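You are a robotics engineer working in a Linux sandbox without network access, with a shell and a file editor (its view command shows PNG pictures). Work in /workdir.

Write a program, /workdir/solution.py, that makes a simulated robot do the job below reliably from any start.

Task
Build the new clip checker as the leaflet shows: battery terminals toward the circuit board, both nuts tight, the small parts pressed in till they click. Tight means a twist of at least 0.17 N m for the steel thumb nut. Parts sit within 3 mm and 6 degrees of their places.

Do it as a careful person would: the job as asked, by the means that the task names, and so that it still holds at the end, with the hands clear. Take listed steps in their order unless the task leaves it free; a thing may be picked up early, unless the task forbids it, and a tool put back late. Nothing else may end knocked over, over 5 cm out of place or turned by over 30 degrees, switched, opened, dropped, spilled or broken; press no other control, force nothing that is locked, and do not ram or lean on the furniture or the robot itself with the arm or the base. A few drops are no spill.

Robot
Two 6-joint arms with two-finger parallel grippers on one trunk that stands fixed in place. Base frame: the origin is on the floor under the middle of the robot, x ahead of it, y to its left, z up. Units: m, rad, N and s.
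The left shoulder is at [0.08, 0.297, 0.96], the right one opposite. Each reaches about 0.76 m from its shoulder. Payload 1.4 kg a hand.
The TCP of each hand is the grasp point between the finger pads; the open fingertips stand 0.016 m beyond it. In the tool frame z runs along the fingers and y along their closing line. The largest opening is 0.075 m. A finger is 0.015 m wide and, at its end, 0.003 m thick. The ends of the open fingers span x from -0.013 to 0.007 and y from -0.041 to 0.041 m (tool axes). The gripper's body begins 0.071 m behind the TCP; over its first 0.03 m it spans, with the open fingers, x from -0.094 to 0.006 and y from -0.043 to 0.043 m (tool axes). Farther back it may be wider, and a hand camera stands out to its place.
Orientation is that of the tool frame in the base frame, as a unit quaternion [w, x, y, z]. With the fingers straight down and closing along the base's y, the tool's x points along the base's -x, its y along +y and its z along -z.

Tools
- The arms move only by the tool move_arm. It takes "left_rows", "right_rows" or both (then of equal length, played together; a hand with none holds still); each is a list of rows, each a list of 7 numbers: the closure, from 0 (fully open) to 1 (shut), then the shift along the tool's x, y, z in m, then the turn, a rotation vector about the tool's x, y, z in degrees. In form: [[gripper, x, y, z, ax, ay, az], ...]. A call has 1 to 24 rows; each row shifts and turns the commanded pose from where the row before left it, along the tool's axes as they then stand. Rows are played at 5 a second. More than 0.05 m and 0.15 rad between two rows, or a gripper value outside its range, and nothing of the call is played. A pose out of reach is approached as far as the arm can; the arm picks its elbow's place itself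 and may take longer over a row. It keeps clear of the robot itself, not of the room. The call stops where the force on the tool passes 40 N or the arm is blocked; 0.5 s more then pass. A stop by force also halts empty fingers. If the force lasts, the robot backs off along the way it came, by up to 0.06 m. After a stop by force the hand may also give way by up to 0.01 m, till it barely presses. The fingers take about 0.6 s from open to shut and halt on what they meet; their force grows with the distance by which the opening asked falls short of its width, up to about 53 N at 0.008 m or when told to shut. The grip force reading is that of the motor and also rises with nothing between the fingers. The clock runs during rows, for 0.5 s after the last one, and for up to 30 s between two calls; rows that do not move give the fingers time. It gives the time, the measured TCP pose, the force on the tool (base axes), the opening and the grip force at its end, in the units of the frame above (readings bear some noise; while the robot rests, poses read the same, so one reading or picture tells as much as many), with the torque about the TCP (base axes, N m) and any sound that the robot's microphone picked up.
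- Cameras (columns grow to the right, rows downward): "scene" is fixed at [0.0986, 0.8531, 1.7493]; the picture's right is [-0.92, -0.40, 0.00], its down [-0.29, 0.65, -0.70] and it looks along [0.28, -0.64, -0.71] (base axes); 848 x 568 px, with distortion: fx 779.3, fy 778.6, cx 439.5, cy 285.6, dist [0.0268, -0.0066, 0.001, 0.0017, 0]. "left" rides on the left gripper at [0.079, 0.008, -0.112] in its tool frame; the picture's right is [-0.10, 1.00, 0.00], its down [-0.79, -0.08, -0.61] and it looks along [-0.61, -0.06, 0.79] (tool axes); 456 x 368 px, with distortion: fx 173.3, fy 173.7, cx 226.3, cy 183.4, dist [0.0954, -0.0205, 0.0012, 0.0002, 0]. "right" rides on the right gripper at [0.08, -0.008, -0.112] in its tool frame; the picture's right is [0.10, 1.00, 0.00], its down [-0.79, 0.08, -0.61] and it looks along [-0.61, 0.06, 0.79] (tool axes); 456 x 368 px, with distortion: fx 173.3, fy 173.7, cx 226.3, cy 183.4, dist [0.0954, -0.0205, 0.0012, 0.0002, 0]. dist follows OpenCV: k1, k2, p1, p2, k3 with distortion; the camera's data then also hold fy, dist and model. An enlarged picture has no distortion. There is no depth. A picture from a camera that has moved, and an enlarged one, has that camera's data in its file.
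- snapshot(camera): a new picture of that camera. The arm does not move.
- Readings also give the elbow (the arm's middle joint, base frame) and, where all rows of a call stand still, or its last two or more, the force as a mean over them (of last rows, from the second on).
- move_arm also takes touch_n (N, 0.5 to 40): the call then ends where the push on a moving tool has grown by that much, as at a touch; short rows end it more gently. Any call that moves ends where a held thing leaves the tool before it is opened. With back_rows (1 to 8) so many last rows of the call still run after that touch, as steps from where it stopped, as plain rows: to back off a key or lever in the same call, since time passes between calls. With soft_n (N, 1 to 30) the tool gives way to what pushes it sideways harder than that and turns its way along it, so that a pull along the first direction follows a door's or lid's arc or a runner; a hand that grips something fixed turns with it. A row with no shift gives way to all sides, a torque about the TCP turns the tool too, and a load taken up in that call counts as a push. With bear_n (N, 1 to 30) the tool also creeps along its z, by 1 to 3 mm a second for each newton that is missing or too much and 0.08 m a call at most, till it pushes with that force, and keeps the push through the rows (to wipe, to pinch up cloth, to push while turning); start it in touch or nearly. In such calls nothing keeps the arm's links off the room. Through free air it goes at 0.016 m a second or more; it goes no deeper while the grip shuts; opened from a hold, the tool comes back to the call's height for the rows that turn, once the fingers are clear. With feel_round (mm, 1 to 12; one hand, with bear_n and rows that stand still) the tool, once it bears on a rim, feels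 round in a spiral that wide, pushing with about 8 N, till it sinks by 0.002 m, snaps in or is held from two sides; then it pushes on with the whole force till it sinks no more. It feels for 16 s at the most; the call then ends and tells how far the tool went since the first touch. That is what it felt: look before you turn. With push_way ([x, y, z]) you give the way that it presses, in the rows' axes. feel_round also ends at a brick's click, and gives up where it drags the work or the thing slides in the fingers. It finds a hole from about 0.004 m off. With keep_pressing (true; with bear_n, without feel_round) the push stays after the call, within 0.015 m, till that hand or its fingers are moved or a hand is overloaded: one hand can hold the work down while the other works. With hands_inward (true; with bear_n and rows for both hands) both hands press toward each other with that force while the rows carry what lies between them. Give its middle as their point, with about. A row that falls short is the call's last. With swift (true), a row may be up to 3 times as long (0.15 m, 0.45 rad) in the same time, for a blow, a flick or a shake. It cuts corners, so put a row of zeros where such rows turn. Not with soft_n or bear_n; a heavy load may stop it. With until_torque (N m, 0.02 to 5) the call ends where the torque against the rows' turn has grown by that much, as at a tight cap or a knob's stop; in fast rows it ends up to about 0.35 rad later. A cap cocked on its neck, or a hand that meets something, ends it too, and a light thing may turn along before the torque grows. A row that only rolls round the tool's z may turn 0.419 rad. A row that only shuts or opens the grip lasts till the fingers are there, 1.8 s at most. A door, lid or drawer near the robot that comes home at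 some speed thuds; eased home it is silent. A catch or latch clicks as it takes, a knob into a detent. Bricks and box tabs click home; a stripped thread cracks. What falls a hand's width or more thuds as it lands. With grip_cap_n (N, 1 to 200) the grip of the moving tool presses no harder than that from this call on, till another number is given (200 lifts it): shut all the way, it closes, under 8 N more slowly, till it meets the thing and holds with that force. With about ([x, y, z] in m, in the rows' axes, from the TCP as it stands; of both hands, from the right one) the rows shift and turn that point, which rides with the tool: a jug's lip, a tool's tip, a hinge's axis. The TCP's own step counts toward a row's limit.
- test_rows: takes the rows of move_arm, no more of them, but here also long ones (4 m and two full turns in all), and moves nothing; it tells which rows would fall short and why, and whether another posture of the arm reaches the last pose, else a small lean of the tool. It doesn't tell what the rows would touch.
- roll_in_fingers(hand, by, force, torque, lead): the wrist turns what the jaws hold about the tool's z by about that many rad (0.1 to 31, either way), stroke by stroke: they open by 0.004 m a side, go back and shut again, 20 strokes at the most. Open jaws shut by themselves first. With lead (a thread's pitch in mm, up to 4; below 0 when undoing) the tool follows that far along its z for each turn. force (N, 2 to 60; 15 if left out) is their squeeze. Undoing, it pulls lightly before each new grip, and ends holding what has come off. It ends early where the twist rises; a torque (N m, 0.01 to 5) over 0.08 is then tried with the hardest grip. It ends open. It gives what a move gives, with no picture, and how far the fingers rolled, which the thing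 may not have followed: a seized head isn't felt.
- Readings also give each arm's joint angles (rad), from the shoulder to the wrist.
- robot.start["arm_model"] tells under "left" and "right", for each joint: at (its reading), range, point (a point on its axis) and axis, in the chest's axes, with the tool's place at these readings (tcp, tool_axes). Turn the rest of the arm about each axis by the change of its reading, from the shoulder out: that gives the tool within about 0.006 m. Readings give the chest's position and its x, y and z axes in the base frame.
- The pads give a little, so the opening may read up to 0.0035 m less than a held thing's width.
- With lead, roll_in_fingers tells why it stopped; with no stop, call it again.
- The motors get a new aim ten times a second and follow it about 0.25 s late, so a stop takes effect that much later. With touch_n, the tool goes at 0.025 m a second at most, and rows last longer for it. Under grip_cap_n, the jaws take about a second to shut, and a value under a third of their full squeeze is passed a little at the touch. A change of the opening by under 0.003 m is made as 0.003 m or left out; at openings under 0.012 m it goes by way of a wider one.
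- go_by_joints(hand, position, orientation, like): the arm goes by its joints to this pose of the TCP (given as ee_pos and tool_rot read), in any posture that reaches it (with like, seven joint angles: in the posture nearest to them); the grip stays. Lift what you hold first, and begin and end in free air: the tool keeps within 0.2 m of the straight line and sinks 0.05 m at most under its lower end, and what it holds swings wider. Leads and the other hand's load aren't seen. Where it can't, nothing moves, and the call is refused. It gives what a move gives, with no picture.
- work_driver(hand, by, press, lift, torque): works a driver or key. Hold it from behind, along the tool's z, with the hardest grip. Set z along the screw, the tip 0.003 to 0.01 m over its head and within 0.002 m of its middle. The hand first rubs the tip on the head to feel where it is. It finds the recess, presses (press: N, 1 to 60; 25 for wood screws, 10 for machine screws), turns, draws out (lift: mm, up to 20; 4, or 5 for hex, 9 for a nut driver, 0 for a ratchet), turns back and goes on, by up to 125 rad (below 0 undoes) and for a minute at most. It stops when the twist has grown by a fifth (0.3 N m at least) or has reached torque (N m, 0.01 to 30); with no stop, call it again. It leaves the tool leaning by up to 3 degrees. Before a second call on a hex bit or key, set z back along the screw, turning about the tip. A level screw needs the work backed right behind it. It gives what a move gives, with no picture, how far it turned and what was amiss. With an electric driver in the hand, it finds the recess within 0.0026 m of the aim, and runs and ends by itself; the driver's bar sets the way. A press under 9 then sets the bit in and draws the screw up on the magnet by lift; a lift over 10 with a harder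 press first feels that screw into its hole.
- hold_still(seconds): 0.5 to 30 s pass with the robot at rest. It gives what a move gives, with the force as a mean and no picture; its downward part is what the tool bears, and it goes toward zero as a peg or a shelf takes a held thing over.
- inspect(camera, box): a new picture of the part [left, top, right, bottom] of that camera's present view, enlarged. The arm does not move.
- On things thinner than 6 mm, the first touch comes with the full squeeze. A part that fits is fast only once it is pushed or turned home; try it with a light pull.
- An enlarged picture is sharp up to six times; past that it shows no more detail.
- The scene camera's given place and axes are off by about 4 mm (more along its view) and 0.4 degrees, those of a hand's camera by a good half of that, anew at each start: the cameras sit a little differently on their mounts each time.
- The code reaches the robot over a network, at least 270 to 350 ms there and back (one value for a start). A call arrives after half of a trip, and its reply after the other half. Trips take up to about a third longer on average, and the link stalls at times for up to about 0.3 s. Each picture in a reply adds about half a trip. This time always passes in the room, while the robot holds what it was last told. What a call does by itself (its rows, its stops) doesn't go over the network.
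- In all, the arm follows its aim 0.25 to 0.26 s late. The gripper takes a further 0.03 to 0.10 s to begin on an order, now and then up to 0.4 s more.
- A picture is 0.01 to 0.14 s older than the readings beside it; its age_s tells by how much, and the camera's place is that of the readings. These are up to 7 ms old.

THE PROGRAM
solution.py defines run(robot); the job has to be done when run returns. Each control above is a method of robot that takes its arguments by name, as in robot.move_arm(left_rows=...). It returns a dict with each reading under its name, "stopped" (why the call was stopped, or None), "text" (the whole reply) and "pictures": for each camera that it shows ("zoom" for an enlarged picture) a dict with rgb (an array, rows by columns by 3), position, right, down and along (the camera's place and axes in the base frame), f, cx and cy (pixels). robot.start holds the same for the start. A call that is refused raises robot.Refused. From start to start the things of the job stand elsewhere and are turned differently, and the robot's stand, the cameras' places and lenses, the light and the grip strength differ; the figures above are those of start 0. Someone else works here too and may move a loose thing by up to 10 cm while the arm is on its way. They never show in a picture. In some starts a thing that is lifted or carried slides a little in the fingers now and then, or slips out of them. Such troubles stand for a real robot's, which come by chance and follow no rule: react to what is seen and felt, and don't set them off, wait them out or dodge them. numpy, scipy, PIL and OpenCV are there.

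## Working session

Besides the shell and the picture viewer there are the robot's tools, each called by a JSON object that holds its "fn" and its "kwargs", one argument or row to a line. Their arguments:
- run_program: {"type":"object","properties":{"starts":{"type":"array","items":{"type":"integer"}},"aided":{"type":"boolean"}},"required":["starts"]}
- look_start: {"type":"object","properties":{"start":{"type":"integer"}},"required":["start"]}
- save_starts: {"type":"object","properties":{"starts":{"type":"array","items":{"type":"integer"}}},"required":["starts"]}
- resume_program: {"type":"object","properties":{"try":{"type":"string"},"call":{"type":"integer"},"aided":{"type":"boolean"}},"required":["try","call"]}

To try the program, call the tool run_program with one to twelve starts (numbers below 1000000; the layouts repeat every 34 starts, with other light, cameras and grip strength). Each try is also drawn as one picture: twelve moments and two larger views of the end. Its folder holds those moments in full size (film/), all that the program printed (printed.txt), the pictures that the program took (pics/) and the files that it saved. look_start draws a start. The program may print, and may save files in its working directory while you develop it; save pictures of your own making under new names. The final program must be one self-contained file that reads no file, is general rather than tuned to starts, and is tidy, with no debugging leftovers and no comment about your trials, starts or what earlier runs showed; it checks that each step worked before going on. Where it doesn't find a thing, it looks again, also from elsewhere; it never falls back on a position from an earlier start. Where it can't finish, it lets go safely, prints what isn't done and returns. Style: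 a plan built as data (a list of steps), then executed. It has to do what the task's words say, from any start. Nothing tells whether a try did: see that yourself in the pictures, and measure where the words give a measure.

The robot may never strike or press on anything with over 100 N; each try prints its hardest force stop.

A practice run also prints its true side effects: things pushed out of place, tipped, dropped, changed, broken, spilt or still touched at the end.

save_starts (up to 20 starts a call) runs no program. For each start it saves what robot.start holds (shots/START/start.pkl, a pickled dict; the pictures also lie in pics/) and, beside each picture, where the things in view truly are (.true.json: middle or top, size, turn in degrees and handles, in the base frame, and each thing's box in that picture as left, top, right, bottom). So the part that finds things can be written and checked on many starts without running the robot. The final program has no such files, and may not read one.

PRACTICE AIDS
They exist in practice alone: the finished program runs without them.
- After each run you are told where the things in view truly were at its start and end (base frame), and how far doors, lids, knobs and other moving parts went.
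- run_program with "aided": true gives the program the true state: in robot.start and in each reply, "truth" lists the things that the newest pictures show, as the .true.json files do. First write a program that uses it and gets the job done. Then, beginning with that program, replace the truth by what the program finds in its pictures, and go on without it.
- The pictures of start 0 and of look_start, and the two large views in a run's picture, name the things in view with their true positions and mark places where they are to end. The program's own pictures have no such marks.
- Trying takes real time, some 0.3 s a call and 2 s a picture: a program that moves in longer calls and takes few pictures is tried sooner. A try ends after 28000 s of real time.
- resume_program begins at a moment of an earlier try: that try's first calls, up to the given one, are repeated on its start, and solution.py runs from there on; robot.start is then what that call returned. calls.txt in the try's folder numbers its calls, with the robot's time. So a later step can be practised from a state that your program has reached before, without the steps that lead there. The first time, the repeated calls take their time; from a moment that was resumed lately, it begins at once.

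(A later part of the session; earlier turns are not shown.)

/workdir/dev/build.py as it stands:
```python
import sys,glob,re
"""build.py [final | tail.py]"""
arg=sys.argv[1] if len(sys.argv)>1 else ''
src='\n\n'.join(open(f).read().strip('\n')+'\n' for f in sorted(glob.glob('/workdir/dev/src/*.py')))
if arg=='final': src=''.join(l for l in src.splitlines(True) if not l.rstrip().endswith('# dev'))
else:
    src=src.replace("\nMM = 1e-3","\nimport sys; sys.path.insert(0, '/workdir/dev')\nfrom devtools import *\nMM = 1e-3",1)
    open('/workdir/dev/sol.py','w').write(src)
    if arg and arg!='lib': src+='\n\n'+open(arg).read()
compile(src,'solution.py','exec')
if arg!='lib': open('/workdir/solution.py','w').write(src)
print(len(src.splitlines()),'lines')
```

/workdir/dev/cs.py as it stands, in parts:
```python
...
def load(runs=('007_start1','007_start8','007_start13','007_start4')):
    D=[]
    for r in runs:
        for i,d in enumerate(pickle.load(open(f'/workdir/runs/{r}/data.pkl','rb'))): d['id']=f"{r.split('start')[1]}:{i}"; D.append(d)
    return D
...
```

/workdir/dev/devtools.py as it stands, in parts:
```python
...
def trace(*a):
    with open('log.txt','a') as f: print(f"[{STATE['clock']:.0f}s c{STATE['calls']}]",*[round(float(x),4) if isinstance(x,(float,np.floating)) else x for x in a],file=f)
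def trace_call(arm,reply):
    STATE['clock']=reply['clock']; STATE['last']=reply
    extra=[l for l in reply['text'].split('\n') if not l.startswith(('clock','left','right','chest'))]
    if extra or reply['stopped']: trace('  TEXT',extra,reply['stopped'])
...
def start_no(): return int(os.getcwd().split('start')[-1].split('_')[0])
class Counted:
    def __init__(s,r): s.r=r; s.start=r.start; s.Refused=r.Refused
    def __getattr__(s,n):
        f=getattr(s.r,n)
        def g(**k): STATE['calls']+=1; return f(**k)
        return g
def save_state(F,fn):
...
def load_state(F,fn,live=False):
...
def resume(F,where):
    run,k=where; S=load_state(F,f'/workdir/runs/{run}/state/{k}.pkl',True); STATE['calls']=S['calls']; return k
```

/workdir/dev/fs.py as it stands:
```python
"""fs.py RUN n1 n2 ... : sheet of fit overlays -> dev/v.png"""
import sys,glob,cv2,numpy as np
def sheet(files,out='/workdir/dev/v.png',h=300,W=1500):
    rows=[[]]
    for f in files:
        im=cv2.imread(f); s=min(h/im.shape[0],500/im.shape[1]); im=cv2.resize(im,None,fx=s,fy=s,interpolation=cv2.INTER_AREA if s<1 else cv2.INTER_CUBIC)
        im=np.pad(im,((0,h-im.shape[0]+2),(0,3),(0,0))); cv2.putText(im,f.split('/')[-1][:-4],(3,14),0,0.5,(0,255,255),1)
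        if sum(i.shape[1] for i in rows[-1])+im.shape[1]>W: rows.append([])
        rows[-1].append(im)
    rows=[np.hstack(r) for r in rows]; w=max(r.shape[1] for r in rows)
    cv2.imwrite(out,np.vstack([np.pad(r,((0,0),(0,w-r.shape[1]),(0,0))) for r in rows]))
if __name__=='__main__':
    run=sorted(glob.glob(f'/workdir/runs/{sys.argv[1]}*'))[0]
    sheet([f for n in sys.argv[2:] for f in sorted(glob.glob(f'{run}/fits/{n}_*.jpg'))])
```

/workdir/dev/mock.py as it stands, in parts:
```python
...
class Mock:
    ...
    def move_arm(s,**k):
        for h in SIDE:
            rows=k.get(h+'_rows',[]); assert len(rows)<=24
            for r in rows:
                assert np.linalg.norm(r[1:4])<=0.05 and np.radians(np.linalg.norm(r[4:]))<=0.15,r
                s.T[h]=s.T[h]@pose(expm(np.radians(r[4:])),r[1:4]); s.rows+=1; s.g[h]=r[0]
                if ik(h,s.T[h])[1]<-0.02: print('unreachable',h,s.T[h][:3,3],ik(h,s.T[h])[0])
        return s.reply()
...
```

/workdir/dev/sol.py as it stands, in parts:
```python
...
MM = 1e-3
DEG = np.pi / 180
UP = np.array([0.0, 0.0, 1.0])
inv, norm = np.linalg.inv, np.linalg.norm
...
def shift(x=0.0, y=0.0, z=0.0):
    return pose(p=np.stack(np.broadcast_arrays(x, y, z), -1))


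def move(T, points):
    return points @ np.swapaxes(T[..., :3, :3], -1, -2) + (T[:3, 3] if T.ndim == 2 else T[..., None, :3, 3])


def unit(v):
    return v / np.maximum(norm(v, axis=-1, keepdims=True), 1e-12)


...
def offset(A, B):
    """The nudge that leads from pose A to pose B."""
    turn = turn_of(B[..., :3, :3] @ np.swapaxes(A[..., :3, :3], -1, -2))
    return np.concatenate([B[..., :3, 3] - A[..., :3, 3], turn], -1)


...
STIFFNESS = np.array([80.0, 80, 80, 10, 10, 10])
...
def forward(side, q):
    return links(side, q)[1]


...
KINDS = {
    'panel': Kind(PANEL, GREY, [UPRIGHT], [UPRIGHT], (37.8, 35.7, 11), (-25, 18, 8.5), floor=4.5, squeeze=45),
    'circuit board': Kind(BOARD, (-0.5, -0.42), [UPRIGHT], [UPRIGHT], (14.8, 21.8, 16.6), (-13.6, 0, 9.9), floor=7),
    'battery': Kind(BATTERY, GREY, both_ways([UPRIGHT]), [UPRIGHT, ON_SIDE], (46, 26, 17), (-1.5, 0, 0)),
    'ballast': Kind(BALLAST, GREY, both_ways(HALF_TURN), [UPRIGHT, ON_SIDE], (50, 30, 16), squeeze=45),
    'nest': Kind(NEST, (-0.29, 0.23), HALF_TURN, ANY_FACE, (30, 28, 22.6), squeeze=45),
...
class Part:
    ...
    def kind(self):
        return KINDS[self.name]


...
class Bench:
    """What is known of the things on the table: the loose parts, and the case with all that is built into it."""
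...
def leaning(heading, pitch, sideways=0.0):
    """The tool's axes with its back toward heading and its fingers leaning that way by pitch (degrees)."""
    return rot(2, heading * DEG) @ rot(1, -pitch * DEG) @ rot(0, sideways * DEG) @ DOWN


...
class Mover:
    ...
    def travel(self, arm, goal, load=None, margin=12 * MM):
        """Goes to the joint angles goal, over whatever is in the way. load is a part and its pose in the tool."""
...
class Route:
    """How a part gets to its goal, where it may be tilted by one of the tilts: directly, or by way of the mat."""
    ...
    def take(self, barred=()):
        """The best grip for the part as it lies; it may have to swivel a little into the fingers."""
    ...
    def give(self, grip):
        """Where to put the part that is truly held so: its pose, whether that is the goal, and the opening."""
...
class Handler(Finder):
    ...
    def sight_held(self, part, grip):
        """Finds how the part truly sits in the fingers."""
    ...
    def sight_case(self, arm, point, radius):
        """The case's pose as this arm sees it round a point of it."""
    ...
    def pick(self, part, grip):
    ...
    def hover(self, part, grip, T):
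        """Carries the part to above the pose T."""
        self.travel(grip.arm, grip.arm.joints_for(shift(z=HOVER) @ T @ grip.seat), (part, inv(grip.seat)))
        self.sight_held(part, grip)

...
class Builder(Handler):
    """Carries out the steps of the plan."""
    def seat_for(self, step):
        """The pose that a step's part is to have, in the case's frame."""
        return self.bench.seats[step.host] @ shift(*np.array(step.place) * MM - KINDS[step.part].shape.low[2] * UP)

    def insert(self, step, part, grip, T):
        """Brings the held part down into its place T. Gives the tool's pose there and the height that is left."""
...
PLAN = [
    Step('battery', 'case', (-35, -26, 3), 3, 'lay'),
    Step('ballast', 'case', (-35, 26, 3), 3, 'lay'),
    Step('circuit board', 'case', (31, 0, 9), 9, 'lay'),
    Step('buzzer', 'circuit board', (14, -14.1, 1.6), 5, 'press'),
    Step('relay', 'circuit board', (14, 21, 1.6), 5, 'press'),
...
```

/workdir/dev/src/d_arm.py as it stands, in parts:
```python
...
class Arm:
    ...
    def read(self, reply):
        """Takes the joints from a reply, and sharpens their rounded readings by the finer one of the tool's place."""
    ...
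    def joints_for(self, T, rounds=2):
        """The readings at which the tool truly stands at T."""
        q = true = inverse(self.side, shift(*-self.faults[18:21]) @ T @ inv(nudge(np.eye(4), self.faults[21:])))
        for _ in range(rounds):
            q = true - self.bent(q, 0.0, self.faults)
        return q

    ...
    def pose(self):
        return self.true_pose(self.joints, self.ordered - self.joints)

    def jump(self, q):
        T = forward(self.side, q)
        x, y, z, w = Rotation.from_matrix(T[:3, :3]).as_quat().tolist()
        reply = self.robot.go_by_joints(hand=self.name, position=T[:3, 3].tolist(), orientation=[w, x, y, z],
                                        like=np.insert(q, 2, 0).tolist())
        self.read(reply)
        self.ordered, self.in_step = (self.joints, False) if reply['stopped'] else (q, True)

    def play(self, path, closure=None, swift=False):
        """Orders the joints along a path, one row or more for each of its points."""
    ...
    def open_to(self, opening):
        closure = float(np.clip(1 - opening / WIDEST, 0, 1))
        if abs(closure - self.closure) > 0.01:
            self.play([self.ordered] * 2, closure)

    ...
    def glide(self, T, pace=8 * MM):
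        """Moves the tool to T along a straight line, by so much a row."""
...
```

```bash
cd /workdir; cat > dev/t34.py <<'E'
import pickle,sys; sys.path.insert(0,'dev')
from sol import *
np.set_printoptions(precision=1,suppress=True,linewidth=200)
D=pickle.load(open(f'/workdir/runs/{sys.argv[1]}/fric.pkl','rb'))
for tag,n,path,q,F,r in D[:34]:
    T=forward(1,q); J=np.array([offset(T,forward(1,q+1e-5*e))/1e-5 for e in np.eye(6)])
    tau=J@np.r_[r['left_force'],r['left_moment']]
    print('lag',(path[-1]-q)*1e3,'tau/K',-tau/STIFFNESS*1e3,'cart',offset(T,forward(1,path[-1]))*1e3,np.array(r['left_moment'])*100)
print(r)
E
python3 dev/t34.py 021_start8
```

```text
lag [ 5.3  2.2  9.7 -4.6  2.6  6.9] tau/K [ 2.1  8.2 17.7 98.9 -6.1  2.4] cart [-2.7 -1.2 -3.3  3.9  5.9  1.9] [ 1.  5. -4.]
lag [ 5.3  2.5  8.3 -4.1  2.6  8.9] tau/K [ -2.1  -1.7  -8.7 -58.9   5.3   3.7] cart [-2.5 -1.4 -3.1  3.4  5.5  3.9] [-1. -4. -3.]
lag [ 7.7  4.4  4.4  1.9  6.4 10.9] tau/K [ 2.4  3.5  5.  21.8 -5.1  3.9] cart [-3.  -1.6 -2.9  8.1  7.7  4.2] [-2.  3. -3.]
lag [7.5 4.7 6.1 0.6 6.5 5.9] tau/K [  4.9   2.9   1.3  -3.5 -11.    3.4] cart [-3.2 -1.2 -3.4  9.3  8.1 -0.7] [-4.  1.  0.]
lag [7.8 4.6 5.7 0.2 3.4 3.9] tau/K [   3.4  -13.3  -29.2 -164.4  -16.4    8.6] cart [-3.2 -1.8 -3.2  6.6  8.4 -3.4] [ 3. -8.  1.]
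lag [ 5.2  5.1 -1.  -1.2  1.2  4. ] tau/K [   5.2  -20.1  -45.1 -257.1  -10.9   19.1] cart [-0.8 -2.  -1.9  1.7  2.2 -1.1] [-9. -3. -6.]
lag [ 6.4  4.2  0.9 -3.   5.5  5.9] tau/K [  0.2  -8.4 -17.7 -99.1  -0.6  10.1] cart [-0.8 -1.9 -1.9  5.  -0.1  0.2] [-2.  0. -6.]
lag [5.7 6.9 1.4 1.3 7.4 6.9] tau/K [-2.1  1.2  1.  -0.2 10.1 -1.1] cart [-1.9 -0.8 -3.1  9.5  5.9  2.1] [-2.  5. -1.]
lag [ 3.5  4.8 -1.   1.4  2.5  6.9] tau/K [ 0.1  1.3  3.1 20.1  2.   2.2] cart [-1.  -1.  -1.7  3.3  3.7  3.7] [-4. -1. -3.]
lag [ 5.6  6.9 -6.5  6.4  4.5  8.9] tau/K [  3.9   2.5   6.1  35.9 -10.1   2.7] cart [-1.  -1.7 -1.2  5.6  4.4  3.8] [-2.  2. -1.]
lag [ 7.5  6.6 -6.4  3.1  6.5 10.9] tau/K [  6.1  -1.3  -5.  -32.9 -17.4   4.9] cart [-0.4 -2.5 -1.1  5.8  0.4  4.1] [-2.  0.  1.]
lag [ 6.3  8.6 -5.6  3.9  3.6  1.9] tau/K [  0.3  -0.8  -5.  -36.9  -0.9   6. ] cart [-1.  -1.8 -2.1  5.9  4.9 -4. ] [ 0.  3. -4.]
lag [7.9 6.7 0.2 0.6 5.8 5.8] tau/K [  5.8   5.3   5.4  15.5 -16.8   8.4] cart [-1.9 -2.  -2.7  7.5  4.4 -1.5] [-2.  3. -4.]
lag [ 7.1  7.7 -1.7  2.7  7.3  6. ] tau/K [  4.    1.8  -6.1 -58.8 -10.4   5.5] cart [-1.7 -1.4 -2.6  9.4  4.8 -0.5] [-1.  4.  0.]
lag [ 3.8  6.6  1.2 -3.8  2.4  2.9] tau/K [ 2.9  7.6 14.7 75.7 -5.7  3.5] cart [-0.7 -1.1 -2.9  3.5  2.6 -0.7] [-2.  8. -4.]
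lag [  4.1   7.7 -11.6   4.8   4.3   4.9] tau/K [  3.4   3.8  -1.2 -34.1  -8.9   9.8] cart [ 1.  -1.8 -0.4  3.7 -1.1  1.2] [ 0. 10. -5.]
lag [ 3.6  5.6 -4.9 -2.4  2.5  2.9] tau/K [  0.1  -2.   -9.6 -66.    0.1   2.8] cart [ 0.9 -1.7 -1.2  1.2 -2.6 -0.4] [0. 1. 0.]
lag [ 1.4  3.8 -3.8 -4.4 -1.5  0.9] tau/K [  2.2  -5.5  -6.  -22.   -7.8   4.9] cart [ 1.3 -1.5 -0.7 -3.2 -3.4 -0.7] [ 1.  2. -2.]
lag [-0.8  1.2 -6.3  2.4 -1.4 -1.1] tau/K [   5.6  -10.6  -28.5 -168.6  -19.9   18.8] cart [ 1.2 -0.4  1.  -2.2 -1.8 -0.5] [-3. -7. -7.]
lag [-2.6 -1.1  4.5 -8.6 -3.5 -3.1] tau/K [  -2.1  -16.5  -40.2 -235.2    9.     8.3] cart [ 1.   0.3 -0.7 -4.9 -3.4 -0.9] [-4. -4. -1.]
lag [  0.7  -2.3   4.3 -10.3  -0.6  -1.1] tau/K [ -2.6 -11.8 -14.5 -56.8   6.6  -2. ] cart [ 1.1 -0.9 -0.2 -3.7 -7.3 -1.8] [ 2. -2.  2.]
lag [-0.9 -3.3  1.5 -3.5 -2.7 -3. ] tau/K [ -7.2   5.3  24.2 170.1  20.7 -14.7] cart [ 0.7 -0.3  0.9 -4.2 -3.7 -2.5] [ 0. -7.  2.]
lag [-3.7 -5.1 -0.1 -2.2 -4.4 -5.1] tau/K [  -1.5   -9.   -22.3 -134.8    2.2    2.3] cart [ 1.4  0.5  2.  -6.3 -5.  -2. ] [4. 1. 2.]
lag [-3.8 -6.   0.1 -4.6 -6.4 -6.1] tau/K [ -3.6  -5.7  -6.4 -25.3  12.8  -9.5] cart [ 1.9  0.   2.3 -9.2 -7.1 -3.1] [2. 3. 7.]
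lag [-2.6 -5.9  1.7 -4.2 -1.4 -6.1] tau/K [ -2.8  -4.1  -5.7 -26.    8.9  -7.6] cart [ 1.5  0.6  2.  -3.8 -7.2 -3.6] [2. 1. 6.]
lag [-3.7 -7.3  8.  -8.6 -5.8 -6. ] tau/K [ -5.9  12.6  38.5 239.3  21.6 -23.8] cart [ 0.6  0.6  1.  -7.5 -4.9 -3.1] [3. 9. 9.]
lag [-5.5 -7.8  5.9 -6.4 -5.9 -8. ] tau/K [-0.2  4.6 13.6 85.1 -1.5 -5.2] cart [ 1.1  1.4  1.7 -7.4 -5.4 -3.2] [3. 0. 2.]
lag [-4.7 -9.6  4.2 -8.2 -7.4 -8.1] tau/K [-0.6 -6.8 -3.9 -0.1  0.7 -3.5] cart [  2.    0.4   2.8 -10.8  -9.7  -4.4] [3. 2. 3.]
lag [ -1.1 -11.5   4.1  -7.3  -0.7   1.9] tau/K [-2.8 -0.1  4.2 31.1  6.8 -5.2] cart [  1.7  -0.4   3.7  -6.7 -13.2   2.9] [4. 3. 2.]
lag [-1.8 -8.8 -0.2 -2.5 -2.4 -0.1] tau/K [  -3.4  -19.3  -29.4 -137.8   10.2   -6.3] cart [ 1.6 -0.3  3.6 -6.7 -9.7  1.3] [-1. -7.  8.]
lag [-1.  -8.8 -0.2 -4.5 -2.7 -0.1] tau/K [ -3.2 -20.6 -19.4 -51.6  10.5  -7.4] cart [  1.9  -0.8   3.6  -7.7 -11.4   0.5] [-3. -8.  6.]
lag [-3.2 -3.4 -5.6  4.9 -3.6 -2.1] tau/K [   2.4  -13.9  -31.2 -177.2   -5.5   14.1] cart [ 1.1  0.5  2.8 -4.5 -2.5  0.5] [-6. -5. -6.]
lag [ 1.9 -5.1 -2.1  0.2 -1.7  6. ] tau/K [ -7.1   0.8   4.2  28.3  20.5 -11.6] cart [ 0.5 -1.7  2.6 -5.3 -5.7  3.6] [3. 1. 5.]
lag [ 0.  -7.3 -1.2 -1.7 -3.7  4. ] tau/K [  -4.1  -18.9  -25.9 -114.    12.9   -7.9] cart [ 1.1 -1.3  3.3 -8.  -7.9  3.1] [-1. -4.  8.]
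{'stopped': None, 'clock': 41.7, 'left_ee_pos': [0.4582, 0.1328, 0.8596], 'left_tool_rot': [0.094, 0.101, 0.99, -0.008], 'left_force': [-4.8, 1.0, -2.6], 'left_moment': [-0.01, -0.04, 0.08], 'left_gripper_width': 0.0749, 'left_finger_force': 0.0, 'left_joint angles': [0.394, 0.679, 0.0, 1.379, 0.899, 1.609, 0.185], 'left_elbow': [0.2311, 0.229, 1.1661], 'right_ee_pos': [0.2205, -0.5514, 0.9985], 'right_tool_rot': [-0.002, 0.422, 0.907, -0.003], 'right_force': [1.5, -0.2, 0.3], 'right_moment': [-0.05, 0.05, -0.01], 'right_gripper_width': 0.0749, 'right_finger_force': 0.1, 'right_joint angles': [-0.983, 0.271, 0.0, 1.443, 1.426, 1.578, -0.11], 'right_elbow': [0.1099, -0.3749, 1.2139], "left joints allow a turn about the tool's z of": [2.269, -1.92], 'chest position': [0.0, 0.0001, 0.96], 'chest axes': [[1.0, 0.0, 0.0], [0.0, 1.0, 0.0], [0.0, 0.0, 1.0]]}
```

```bash
cd /workdir; cat > dev/t34.py <<'E'
import pickle,sys; sys.path.insert(0,'dev')
from sol import *
np.set_printoptions(precision=1,suppress=True,linewidth=200)
for run in sys.argv[1:]:
  D=pickle.load(open(f'/workdir/runs/{run}/fric.pkl','rb'))
  for t in dict.fromkeys(d[0] for d in D):
    L=np.array([offset(forward(1,d[3]),forward(1,d[2][-1])) for d in D if d[0]==t])*1e3; print(t,'mean',L.mean(0),'sd',L.std(0))
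E
python3 dev/t34.py 021_start8 021_start17 020_start8
```

```text
stair2 mean [-0.1 -0.9 -0.2 -0.3 -1.3 -0. ] sd [1.6 1.  2.4 6.2 6.  2.6]
stair6 mean [-0.4 -0.2  0.8 -0.2 -1.6  0.8] sd [ 1.9  0.5  3.2  5.9 10.   2.8]
dither0.014_12 mean [ 0.  -0.6  0.3 -1.3 -1.9  0.4] sd [0.5 0.4 0.6 1.1 2.  1.7]
dither0.02_12 mean [ 1.  -0.4  1.3 -3.1 -4.9 -0.2] sd [0.8 0.8 1.5 2.4 1.5 1.4]
dither0.02_20 mean [ 0.9 -0.2 -0.1 -1.3 -2.4  0.5] sd [0.9 0.9 1.5 1.3 2.6 1.9]
ditherslow mean [ 0.9 -0.4  0.1 -2.4 -3.4  2.4] sd [0.9 0.6 1.2 1.6 3.  1.5]
back mean [  2.9  -0.4   3.9  -8.6 -13.5   1.6] sd [1.3 0.6 0.8 2.1 4.3 2.4]
ramp6 mean [ 0.1 -0.9 -1.7  4.3  2.7  4. ] sd [0.5 0.5 1.3 2.1 3.  3. ]
ramp20 mean [ 0.6 -1.7 -2.6  3.8  3.7  5.9] sd [0.9 0.9 0.6 2.8 2.6 1.8]
stair2 mean [0.2 0.2 0.2 0.1 0.4 0.3] sd [1.4 0.8 2.9 5.9 5.4 2.7]
stair6 mean [-0.8  0.1  0.9 -0.3 -1.1 -0.6] sd [1.2 0.8 3.9 6.  8.1 2.9]
dither0.014_12 mean [-0.   0.1  0.7 -1.5 -0.6 -0.9] sd [0.5 0.9 1.5 2.1 2.5 1.8]
dither0.02_12 mean [ 0.1 -0.1  1.9 -2.7 -2.7 -0.3] sd [0.5 0.4 1.  1.6 1.6 1.1]
dither0.02_20 mean [-0.   0.4  0.9 -0.8 -2.   0.7] sd [0.5 0.4 1.1 1.9 1.5 1.5]
ditherslow mean [ 0.2  0.6  1.5 -0.8 -2.6  1.9] sd [0.6 0.5 1.5 1.4 1.4 1.6]
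back mean [ 1.4  1.5  5.  -3.2 -8.3  1.1] sd [0.8 0.9 1.7 2.9 4.3 2.5]
ramp6 mean [-2.3  0.4 -2.8  9.1  8.3  5.7] sd [0.2 0.6 1.  2.  1.9 1.1]
ramp20 mean [-0.9  0.8 -2.   8.8  5.7  4.9] sd [0.7 0.6 1.  2.2 2.9 1.3]
stair2 mean [-0.4 -0.8 -0.5  0.8 -0.6 -0.1] sd [1.4 0.9 2.4 6.3 5.5 3. ]
stair6 mean [ 0.8 -0.1  0.8 -0.4 -1.7 -0.2] sd [1.3 0.6 2.3 6.3 7.2 2.6]
stair15 mean [ 0.4 -0.1  0.4  0.1 -1.2 -0.3] sd [ 2.7  0.8  3.5  8.4 11.6  3.6]
dither0.014_12 mean [ 0.2 -1.2 -0.5 -1.4 -1.4 -2.1] sd [0.6 0.5 1.  1.1 2.4 1.7]
dither0.02_12 mean [ 1.1 -0.3 -0.2 -1.9 -1.9  0. ] sd [0.3 0.8 1.3 1.  3.1 2.2]
dither0.02_20 mean [ 1.9 -1.2 -1.  -2.2 -2.5 -0. ] sd [0.9 0.4 1.  1.  1.1 1.2]
ditherslow mean [ 1.8 -1.1 -1.4 -2.8 -4.9  0.8] sd [0.6 0.4 1.1 1.6 2.9 2.7]
back mean [  3.1  -0.7   2.6  -9.4 -12.5   0.2] sd [1.  0.6 1.2 2.7 4.4 2.4]
ramp6 mean [ 0.8 -1.3 -2.5  4.9 -0.4  3.7] sd [0.7 0.8 0.6 1.7 3.4 2.6]
ramp20 mean [ 0.9 -1.6 -3.6  4.5  3.1  3.7] sd [0.7 0.8 0.9 3.7 2.  2.3]
```

```bash
cd /workdir/dev; cat > x_feel.py <<'E'
def run(robot):
    import traceback,pickle
    robot=Counted(robot)
    F=Builder(robot,Bench([Part(n) for n in list(KINDS)+['nut']])); resume(F,('019_start8',4)); bench=F.bench
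    try:
        step=PLAN[4]; part=next(p for p in bench.parts if p.name==step.part); seat=F.seat_for(step)
        route=Route(F.arms,bench,part,bench.case@seat,(3,)); grip=route.take(); arm=grip.arm
        F.pick(part,grip); T,final,opening=route.give(grip); F.hover(part,grip,T); seat=inv(bench.case)@T
        foot=part.kind.shape.low[2]*UP
        def dither(T,point):
            for k in range(4):
                q=arm.joints_for(T); c=q if k==0 else arm.ordered+q-arm.joints
                w=(-1.0)**np.arange(8)*np.linspace(1,0,8)*0.014
                arm.play(c+w[:,None]*np.array([0.6,1,1,1,0.7,0.7]))
                miss=(arm.pose-T)[:3]@np.r_[point,1]; trace('  dither',miss*1e3)
                if norm(miss[:2])<0.6*MM: break
        for off,force in (((0,0),8),((2.5,0),8),((0,3),8),((-3,-2),8),((0,-4),8),((2,2),30)):
            case=F.sight_case(arm,T[:3,3],0.05); over=shift(z=9*MM)@case@seat@grip.seat
            arm.glide(over,5*MM); F.sight_held(part,grip); tool=F.sight_case(arm,T[:3,3],0.05)@seat@grip.seat; point=move(inv(grip.seat),foot)
            dither(shift(off[0]*MM,off[1]*MM,8*MM)@tool,point)
            a,b=forward(arm.side,arm.joints_for(np.array([arm.pose,shift(z=-0.005)@arm.pose]))); way=unit((b-a)[:3,3]@a[:3,:3])
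            r=robot.move_arm(left_rows=[[1.0,0,0,0,0,0,0]]*3,bear_n=force,feel_round=4,push_way=way.tolist(),grip_cap_n=arm.squeeze); arm.read(r); trace_call(arm,r)
            trace('FEEL',off,force,(arm.pose-tool)[:3]@np.r_[point,1]*1e3,offset(tool,arm.pose)[3:]/DEG,'F',arm.force)
            arm.ordered=arm.joints
            arm.play([arm.ordered]*3); trace('  still',(arm.pose-tool)[:3]@np.r_[point,1]*1e3,'F',arm.force)
            if force>10:
                F.sight_held(part,grip); arm.open_to(opening); trace('  opened',(arm.pose-tool)[:3]@np.r_[point,1]*1e3,'F',arm.force)
            arm.glide(shift(z=0.03)@arm.pose); trace('  up',(arm.pose-tool)[:3]@np.r_[point,1]*1e3); arm.jump(arm.joints)
    except Exception: trace(traceback.format_exc()); print('failed')
E
python3 build.py x_feel.py; python3 -c "
import pickle;print(pickle.load(open('/workdir/runs/019_start8/state/4.pkl','rb'))['calls'])"
```

```text
1623 lines
245
```

{"fn": "resume_program", "kwargs": {
  "try": "019_start8",
  "call": 245
}}

```text
start 8: the program crashed; ended at 413 s after 0 calls; force stops 0; side effects: none; picture: runs/022_start8/film.png
truly, at the start (base frame, m): ballast block middle [0.245, 0.074, 0.754], turned -4.0 degrees; block battery middle [0.303, 0.143, 0.758], turned 65.0 degrees; circuit board middle [0.497, -0.008, 0.759], turned -90.0 degrees; checker panel middle [0.45, 0.336, 0.757], turned 0.0 degrees; plug-in relay middle [0.356, 0.001, 0.759], turned 149.0 degrees; buzzer middle [0.589, -0.124, 0.748], turned -95.0 degrees; test nest middle [0.544, 0.113, 0.761], turned 92.0 degrees; rocker unit middle [0.349, 0.145, 0.759], turned -90.0 degrees; test key top middle [0.247, 0.027, 0.748], turned -76.0 degrees; orange lamp lens middle [0.285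, -0.047, 0.757], turned 92.0 degrees; green lamp lens middle [0.586, 0.054, 0.747], turned -51.0 degrees; red lamp lens middle [0.243, -0.061, 0.747], turned -105.0 degrees; steel thumb nut middle [0.265, 0.245, 0.757], turned -105.0 degrees; steel thumb nut middle [0.29, 0.417, 0.747], turned 24.0 degrees; orange t-shirt middle [0.41, 0.501, 0.77], its own corners (two of the hem, then the upper outer ends) [[0.357, 0.483, 0.741], [0.369, 0.546, 0.741], [0.398, 0.598, 0.741], [0.456, 0.48, 0.745]], the middle of its top edge [0.4, 0.554, 0.771], 21% lying open; assembly board middle [0.412, 0.13, 0.751], turned -90.0 degrees
truly, at the end (base frame, m): ballast block middle [0.482, 0.165, 0.762], turned -90.0 degrees; block battery middle [0.43, 0.165, 0.762], turned -90.0 degrees; circuit board middle [0.457, 0.1, 0.769], turned -90.0 degrees; checker panel middle [0.45, 0.336, 0.757], turned 0.0 degrees; plug-in relay middle [0.356, 0.001, 0.759], turned 149.0 degrees; buzzer middle [0.443, 0.086, 0.77], turned 77.0 degrees; test nest middle [0.544, 0.113, 0.761], turned 92.0 degrees; rocker unit middle [0.349, 0.145, 0.759], turned -90.0 degrees; test key top middle [0.247, 0.027, 0.748], turned -76.0 degrees; orange lamp lens middle [0.285, -0.047, 0.757], turned 92.0 degrees; green lamp lens middle [0.586, 0.054, 0.747], turned -51.0 degrees; red lamp lens middle [0.243, -0.061, 0.747], turned -105.0 degrees; steel thumb nut middle [0.265, 0.245, 0.757], turned -105.0 degrees; steel thumb nut middle [0.29, 0.417, 0.747], turned 24.0 degrees; checker case middle [0.457, 0.131, 0.777], turned -90.0 degrees; assembly board middle [0.412, 0.13, 0.751], turned -90.0 degrees
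truly, parts that move: sample box lid flap turns from 90 (shut) to 0 (open) degrees: 0 at the start, 0 to 0 on the way, 0 at the end
Traceback (most recent call last):
  File "solution.py", line 1598, in run
    F=Builder(robot,Bench([Part(n) for n in list(KINDS)+['nut']])); resume(F,('019_start8',4)); bench=F.bench
  File "solution.py", line 928, in __init__
    self.arms = [Arm(robot, name) for name in ('left', 'right')]
                 ~~~^^^^^^^^^^^^^
  File "solution.py", line 534, in __init__
    self.lens = robot.start['pictures'][name]
                ~~~~~~~~~~~~~~~~~~~~~~~^^^^^^
KeyError: 'left'
```

```bash
cd /workdir; cat runs/022*/log.txt | cut -c1-330
```

```text
cat: 'runs/022*/log.txt': No such file or directory
```

```bash
cd /workdir/dev; python3 - <<'E'
s=open('devtools.py').read()
s=s.replace("    def __init__(s,r): s.r=r; s.start=r.start; s.Refused=r.Refused\n","""    def __init__(s,r):
        s.r=r; s.start=r.start; s.Refused=r.Refused; fn=f'/workdir/cache/pics{start_no()}.pkl'
        if {'left','right'}<=set(r.start.get('pictures',{})): pickle.dump(r.start['pictures'],open(fn,'wb'))
        else: s.start=dict(r.start,pictures=pickle.load(open(fn,'rb')) if os.path.exists(fn) else pickle.load(open(f'/workdir/shots/{start_no()}/start.pkl','rb'))['pictures'])
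""")
open('devtools.py','w').write(s)
E
```

```text
(no output)
```

{"fn": "resume_program", "kwargs": {
  "try": "019_start8",
  "call": 245
}}

```text
start 8: the program ran to its end; ended at 669 s after 90 calls; force stops 0; side effects: none; picture: runs/023_start8/film.png
truly, at the start (base frame, m): ballast block middle [0.245, 0.074, 0.754], turned -4.0 degrees; block battery middle [0.303, 0.143, 0.758], turned 65.0 degrees; circuit board middle [0.497, -0.008, 0.759], turned -90.0 degrees; checker panel middle [0.45, 0.336, 0.757], turned 0.0 degrees; plug-in relay middle [0.356, 0.001, 0.759], turned 149.0 degrees; buzzer middle [0.589, -0.124, 0.748], turned -95.0 degrees; test nest middle [0.544, 0.113, 0.761], turned 92.0 degrees; rocker unit middle [0.349, 0.145, 0.759], turned -90.0 degrees; test key top middle [0.247, 0.027, 0.748], turned -76.0 degrees; orange lamp lens middle [0.285, -0.047, 0.757], turned 92.0 degrees; green lamp lens middle [0.586, 0.054, 0.747], turned -51.0 degrees; red lamp lens middle [0.243, -0.061, 0.747], turned -105.0 degrees; steel thumb nut middle [0.265, 0.245, 0.757], turned -105.0 degrees; steel thumb nut middle [0.29, 0.417, 0.747], turned 24.0 degrees; orange t-shirt middle [0.41, 0.501, 0.77], its own corners (two of the hem, then the upper outer ends) [[0.357, 0.483, 0.741], [0.369, 0.546, 0.741], [0.398, 0.598, 0.741], [0.456, 0.48, 0.745]], the middle of its top edge [0.4, 0.554, 0.771], 21% lying open; assembly board middle [0.412, 0.13, 0.751], turned -90.0 degrees
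truly, at the end (base frame, m): ballast block middle [0.483, 0.163, 0.762], turned -90.0 degrees; block battery middle [0.431, 0.163, 0.762], turned -90.0 degrees; circuit board middle [0.458, 0.098, 0.769], turned -90.0 degrees; checker panel middle [0.45, 0.336, 0.757], turned 0.0 degrees; plug-in relay middle [0.481, 0.088, 0.776], turned 90.0 degrees; buzzer middle [0.444, 0.084, 0.77], turned 77.0 degrees; test nest middle [0.545, 0.113, 0.761], turned 92.0 degrees; rocker unit middle [0.35, 0.145, 0.759], turned -90.0 degrees; test key top middle [0.247, 0.027, 0.748], turned -76.0 degrees; orange lamp lens middle [0.286, -0.047, 0.757], turned 92.0 degrees; green lamp lens middle [0.586, 0.054, 0.747], turned -51.0 degrees; red lamp lens middle [0.243, -0.061, 0.747], turned -105.0 degrees; steel thumb nut middle [0.266, 0.245, 0.757], turned -105.0 degrees; steel thumb nut middle [0.29, 0.417, 0.747], turned 24.0 degrees; checker case middle [0.458, 0.129, 0.777], turned -90.0 degrees; assembly board middle [0.413, 0.13, 0.751], turned -90.0 degrees
```

```bash
cd /workdir; cat runs/023*/log.txt | cut -c1-330
```

```text
[421s c249] fit1 sight relay pics [1] share 0.85 len 107 at [360.3  -2.3 758.7] tilt 0.3 moved [ 0.05 -0.8   0.49 -0.26 -0.15 -0.14]
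[431s c255]   at grip: miss [-0.12 -0.95 -0.51 -0.04 -0.13 -0.17] F [-2.1  3.7  0.8]
[433s c256]   shut: opening 17.9 of 19.0 moved [-0.18 -0.52 -0.37  0.12 -0.17 -0.04] grip force 39.9
[436s c258] fit2 held relay pics [2] share 0.76 len 88 at [361.1  -2.4 790.6] tilt 2.3 moved [0.02 0.07 0.38 1.44 1.86 0.21] opening 0.0179
[445s c262] fit3 held relay pics [3] share 0.70 len 90 at [486.6  83.4 807. ] tilt 1.3 moved [ 0.41  0.11  0.91 -0.19 -0.97 -0.01] opening 0.0179
[445s c263] fit4 case pics [4] share 0.58 len 1490 at [463.4 129.7 751.1] tilt 0.3 moved [ 1.5   1.08  1.38 -0.11 -0.29  0.02]
[449s c265] fit5 held relay pics [5] share 0.60 len 90 at [484.7  85.7 778.2] tilt 0.6 moved [ 0.03 -0.1  -0.14  0.79  0.2   0.5 ] opening 0.0179
[449s c266] fit6 case pics [6] share 0.58 len 1296 at [462.5 129.4 750.3] tilt 0.2 moved [ 0.58  0.8   0.56 -0.03 -0.19 -0.06]
[453s c267]   dither [ 1.66 -0.07 -1.17]
[455s c268]   dither [ 0.82  0.36 -0.13]
[457s c269]   dither [-2.27  1.13  1.04]
[460s c270]   dither [ 1.96 -1.85  2.39]
[478s c271]   TEXT ['the left tool went since the first touch: [-0.0002, -0.0002, -0.0005]'] None
[478s c271] FEEL (0, 0) 8 [ 5.04 -3.13  1.97] [ 0.06 -3.57 -0.41] F [-1.72  0.64  9.81]
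[480s c272]   still [ 5.27 -3.01  2.37] F [-4.27  1.68 11.14]
[482s c273]   up [-2.91 -1.65  6.04]
[482s c275] fit7 case pics [7] share 0.55 len 1339 at [462.7 127.5 749.8] tilt 0.4 moved [ 0.73 -1.09  0.13  0.24 -0.28  0.04]
[486s c277] fit8 held relay pics [8] share 0.62 len 92 at [482.5  82.7 779.2] tilt 0.7 moved [ 0.29  0.17 -0.61 -0.59  0.01 -0.15] opening 0.0179
[486s c278] fit9 case pics [9] share 0.57 len 1331 at [462.6 128.2 749.7] tilt 0.4 moved [ 0.65 -0.34  0.01  0.3  -0.19  0.13]
[490s c279]   dither [ 0.46  0.75 -0.07]
[492s c280]   dither [-2.31  0.69 -2.66]
[494s c281]   dither [1.28 0.02 0.27]
[497s c282]   dither [0.71 0.32 1.12]
[515s c283]   TEXT ['the left tool went since the first touch: [-0.0002, -0.0002, -0.0004]'] None
[515s c283] FEEL (2.5, 0) 8 [ 5.93 -0.91  3.11] [ 0.16 -3.08 -0.5 ] F [-1.86  0.64  9.92]
[517s c284]   still [ 5.9  -1.14  3.47] F [-2.19  0.45 11.03]
[520s c285]   up [ 1.2  -2.2  10.42]
[520s c287] fit10 case pics [10] share 0.57 len 1348 at [463.1 126.9 749.1] tilt 0.2 moved [ 1.17 -1.64 -0.62 -0.04 -0.22 -0.03]
[523s c289] fit11 held relay pics [11] share 0.60 len 90 at [483.1  81.7 777.5] tilt 0.7 moved [-0.09 -0.01  0.07 -0.19  0.3  -0.31] opening 0.0179
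[523s c290] fit12 case pics [12] share 0.57 len 1367 at [463.  127.2 748.7] tilt 0.2 moved [ 1.1  -1.42 -1.01 -0.02 -0.17  0.03]
[527s c291]   dither [-1.53  1.23 -0.74]
[529s c292]   dither [ 0.84 -0.07  0.14]
[532s c293]   dither [ 1.17 -1.36 -0.8 ]
[534s c294]   dither [-1.53  2.66 -1.01]
[552s c295]   TEXT ['the left tool went since the first touch: [-0.0001, -0.0006, 0.0002]'] None
[552s c295] FEEL (0, 3) 8 [0.75 4.02 4.81] [ 0.08 -1.67 -0.05] F [-1.42  0.49 10.03]
[553s c296]   still [0.96 4.13 5.21] F [-3.56  1.78 10.83]
[556s c297]   up [ 0.19  5.67 10.63]
[556s c299] fit13 case pics [13] share 0.58 len 1311 at [463.1 126.6 748.9] tilt 0.2 moved [ 1.14 -1.94 -0.78 -0.15 -0.18 -0.02]
[560s c301] fit14 held relay pics [14] share 0.59 len 91 at [483.4  81.3 777.5] tilt 0.3 moved [-0.15 -0.08  0.08 -0.03 -0.03 -0.29] opening 0.0182
[560s c302] fit15 case pics [15] share 0.58 len 1323 at [462.2 125.1 748.5] tilt 0.2 moved [ 0.31 -3.44 -1.24 -0.16 -0.11 -0.2 ]
[564s c303]   dither [ 0.24 -0.73 -1.09]
[566s c304]   dither [-2.26  1.11 -0.45]
[568s c305]   dither [ 1.69  0.31 -0.59]
[571s c306]   dither [-2.05  0.72 -0.42]
[589s c307]   TEXT ['the left tool went since the first touch: [0.0002, -0.0009, -0.0001]'] None
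[589s c307] FEEL (-3, -2) 8 [-0.64 -5.    4.51] [-0.57 -2.96  0.25] F [-1.4   0.92  9.91]
[590s c308]   still [-0.4  -4.88  4.92] F [-2.05  0.93 10.22]
[593s c309]   up [-9.75 -0.46  7.57]
[593s c311] fit16 case pics [16] share 0.53 len 1395 at [462.4 127.1 750.7] tilt 0.5 moved [ 0.45 -1.49  1.01  0.44 -0.24  0.18]
[597s c313] fit17 held relay pics [17] share 0.62 len 90 at [482.   80.3 780. ] tilt 0.4 moved [-0.01 -0.01 -0.05  0.12 -0.    0.03] opening 0.0182
[597s c314] fit18 case pics [18] share 0.54 len 1392 at [462.8 128.1 750.1] tilt 0.5 moved [ 0.91 -0.45  0.43  0.42 -0.25  0.08]
[601s c315]   dither [-1.06  0.89 -0.91]
[603s c316]   dither [ 0.79 -1.48  1.04]
[606s c317]   dither [-0.34  0.48 -1.81]
[624s c318]   TEXT ['the left tool went since the first touch: [0.0001, 0.0003, 0.0007]'] None
[624s c318] FEEL (0, -4) 8 [ 0.65 -6.36  3.42] [ 1.18 -3.94  1.05] F [-0.85  1.55 10.  ]
[626s c319]   still [ 0.89 -6.24  3.82] F [-2.5   5.44 10.5 ]
[629s c320]   up [-13.76 -14.36   7.76]
[629s c322] fit19 case pics [19] share 0.55 len 1435 at [461.9 125.8 750.3] tilt 0.4 moved [-0.04 -2.79  0.57  0.21 -0.28 -0.1 ]
[633s c324] fit20 held relay pics [20] share 0.62 len 90 at [482.7  79.4 778.5] tilt 0.5 moved [-0.21 -0.   -0.3   0.23 -0.61  0.45] opening 0.0179
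[633s c325] fit21 case pics [21] share 0.56 len 1381 at [462.6 127.9 750.1] tilt 0.3 moved [ 0.72 -0.73  0.45  0.24 -0.15  0.14]
[636s c326]   dither [1.52 0.29 1.33]
[639s c327]   dither [-2.98  0.85 -1.98]
[641s c328]   dither [ 0.21 -0.62  0.34]
[644s c329]   dither [ 0.63  1.45 -0.44]
[662s c330]   TEXT ['the left tool went since the first touch: [0.0, -0.0005, 0.0003]'] None
[662s c330] FEEL (2, 2) 30 [2.95 1.86 3.41] [-0.21 -2.49 -0.21] F [-1.55  0.54  9.88]
[663s c331]   still [3.19 1.98 3.86] F [-0.87  0.04 10.91]
[663s c332] fit22 held relay pics [22] share 0.64 len 89 at [486.4  84.9 773.5] tilt 2.6 moved [ 0.06 -0.03 -0.05  0.06  0.58 -0.49] opening 0.0182
[665s c333]   opened [  0.22   2.51 -10.34] F [-1.39  0.58  8.09]
[668s c334]   up [-3.61  3.66 -6.93]
```

```bash
cd /workdir/dev; cat > x_fric.py <<'E'
def run(robot):
    import traceback,pickle
    robot=Counted(robot)
    F=Builder(robot,Bench([Part(n) for n in list(KINDS)+['nut']])); load_state(F,f'/workdir/cache/{start_no()}.pkl')
    D=[]; rng=np.random.default_rng(1)
    def go(a,path,tag):
        a.play(path); D.append((tag,a.name,np.array(path),a.joints.copy(),a.force.copy(),{k:v for k,v in STATE['last'].items() if k not in('pictures','text')})); pickle.dump(D,open('fric.pkl','wb'))
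    try:
        a=F.arms[0]
        T=pose(leaning(-10*a.side,12),F.bench.case[:3,3]+(0,0,0.11)); q=a.joints_for(T); F.travel(a,q); trace(q)
        for s in range(4): go(a,[a.ordered],'stair0')
        for j in (5,0,3,2):
            for s in [1]*11+[-1]*11: go(a,[a.ordered+0.002*s*np.eye(6)[j]],f'stair{j+1}')
    except Exception: trace(traceback.format_exc()); print('failed')
E
python3 build.py x_fric.py
```

```text
1608 lines
```

{"fn": "run_program", "kwargs": {
  "starts": [8]
}}

```text
start 8: the program ran to its end; ended at 99 s after 95 calls; force stops 0; side effects: none; picture: runs/024_start8/film.png
truly, at the start (base frame, m): ballast block middle [0.245, 0.074, 0.754], turned -4.0 degrees; block battery middle [0.303, 0.143, 0.758], turned 65.0 degrees; circuit board middle [0.497, -0.008, 0.759], turned -90.0 degrees; checker panel middle [0.45, 0.336, 0.757], turned 0.0 degrees; plug-in relay middle [0.356, 0.001, 0.759], turned 149.0 degrees; buzzer middle [0.589, -0.124, 0.748], turned -95.0 degrees; test nest middle [0.544, 0.113, 0.761], turned 92.0 degrees; rocker unit middle [0.349, 0.145, 0.759], turned -90.0 degrees; test key top middle [0.247, 0.027, 0.748], turned -76.0 degrees; orange lamp lens middle [0.285, -0.047, 0.757], turned 92.0 degrees; green lamp lens middle [0.586, 0.054, 0.747], turned -51.0 degrees; red lamp lens middle [0.243, -0.061, 0.747], turned -105.0 degrees; steel thumb nut middle [0.265, 0.245, 0.757], turned -105.0 degrees; steel thumb nut middle [0.29, 0.417, 0.747], turned 24.0 degrees; orange t-shirt middle [0.41, 0.501, 0.77], its own corners (two of the hem, then the upper outer ends) [[0.357, 0.483, 0.741], [0.369, 0.546, 0.741], [0.398, 0.598, 0.741], [0.456, 0.48, 0.745]], the middle of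 its top edge [0.4, 0.554, 0.771], 21% lying open; assembly board middle [0.412, 0.13, 0.751], turned -90.0 degrees
truly, at the end (base frame, m): ballast block middle [0.245, 0.074, 0.754], turned -4.0 degrees; block battery middle [0.303, 0.143, 0.758], turned 65.0 degrees; circuit board middle [0.497, -0.008, 0.759], turned -90.0 degrees; checker panel middle [0.45, 0.336, 0.757], turned 0.0 degrees; plug-in relay middle [0.356, 0.001, 0.759], turned 149.0 degrees; buzzer middle [0.589, -0.124, 0.748], turned -95.0 degrees; test nest middle [0.544, 0.113, 0.761], turned 92.0 degrees; rocker unit middle [0.349, 0.145, 0.759], turned -90.0 degrees; test key top middle [0.247, 0.027, 0.748], turned -76.0 degrees; orange lamp lens middle [0.285, -0.047, 0.757], turned 92.0 degrees; green lamp lens middle [0.586, 0.054, 0.747], turned -51.0 degrees; red lamp lens middle [0.243, -0.061, 0.747], turned -105.0 degrees; steel thumb nut middle [0.265, 0.245, 0.757], turned -105.0 degrees; steel thumb nut middle [0.29, 0.417, 0.747], turned 24.0 degrees; checker case middle [0.457, 0.13, 0.777], turned -90.0 degrees; assembly board middle [0.412, 0.13, 0.751], turned -90.0 degrees
truly, parts that move: sample box lid flap turns from 90 (shut) to 0 (open) degrees: 0 at the start, 0 to 0 on the way, 0 at the end
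```

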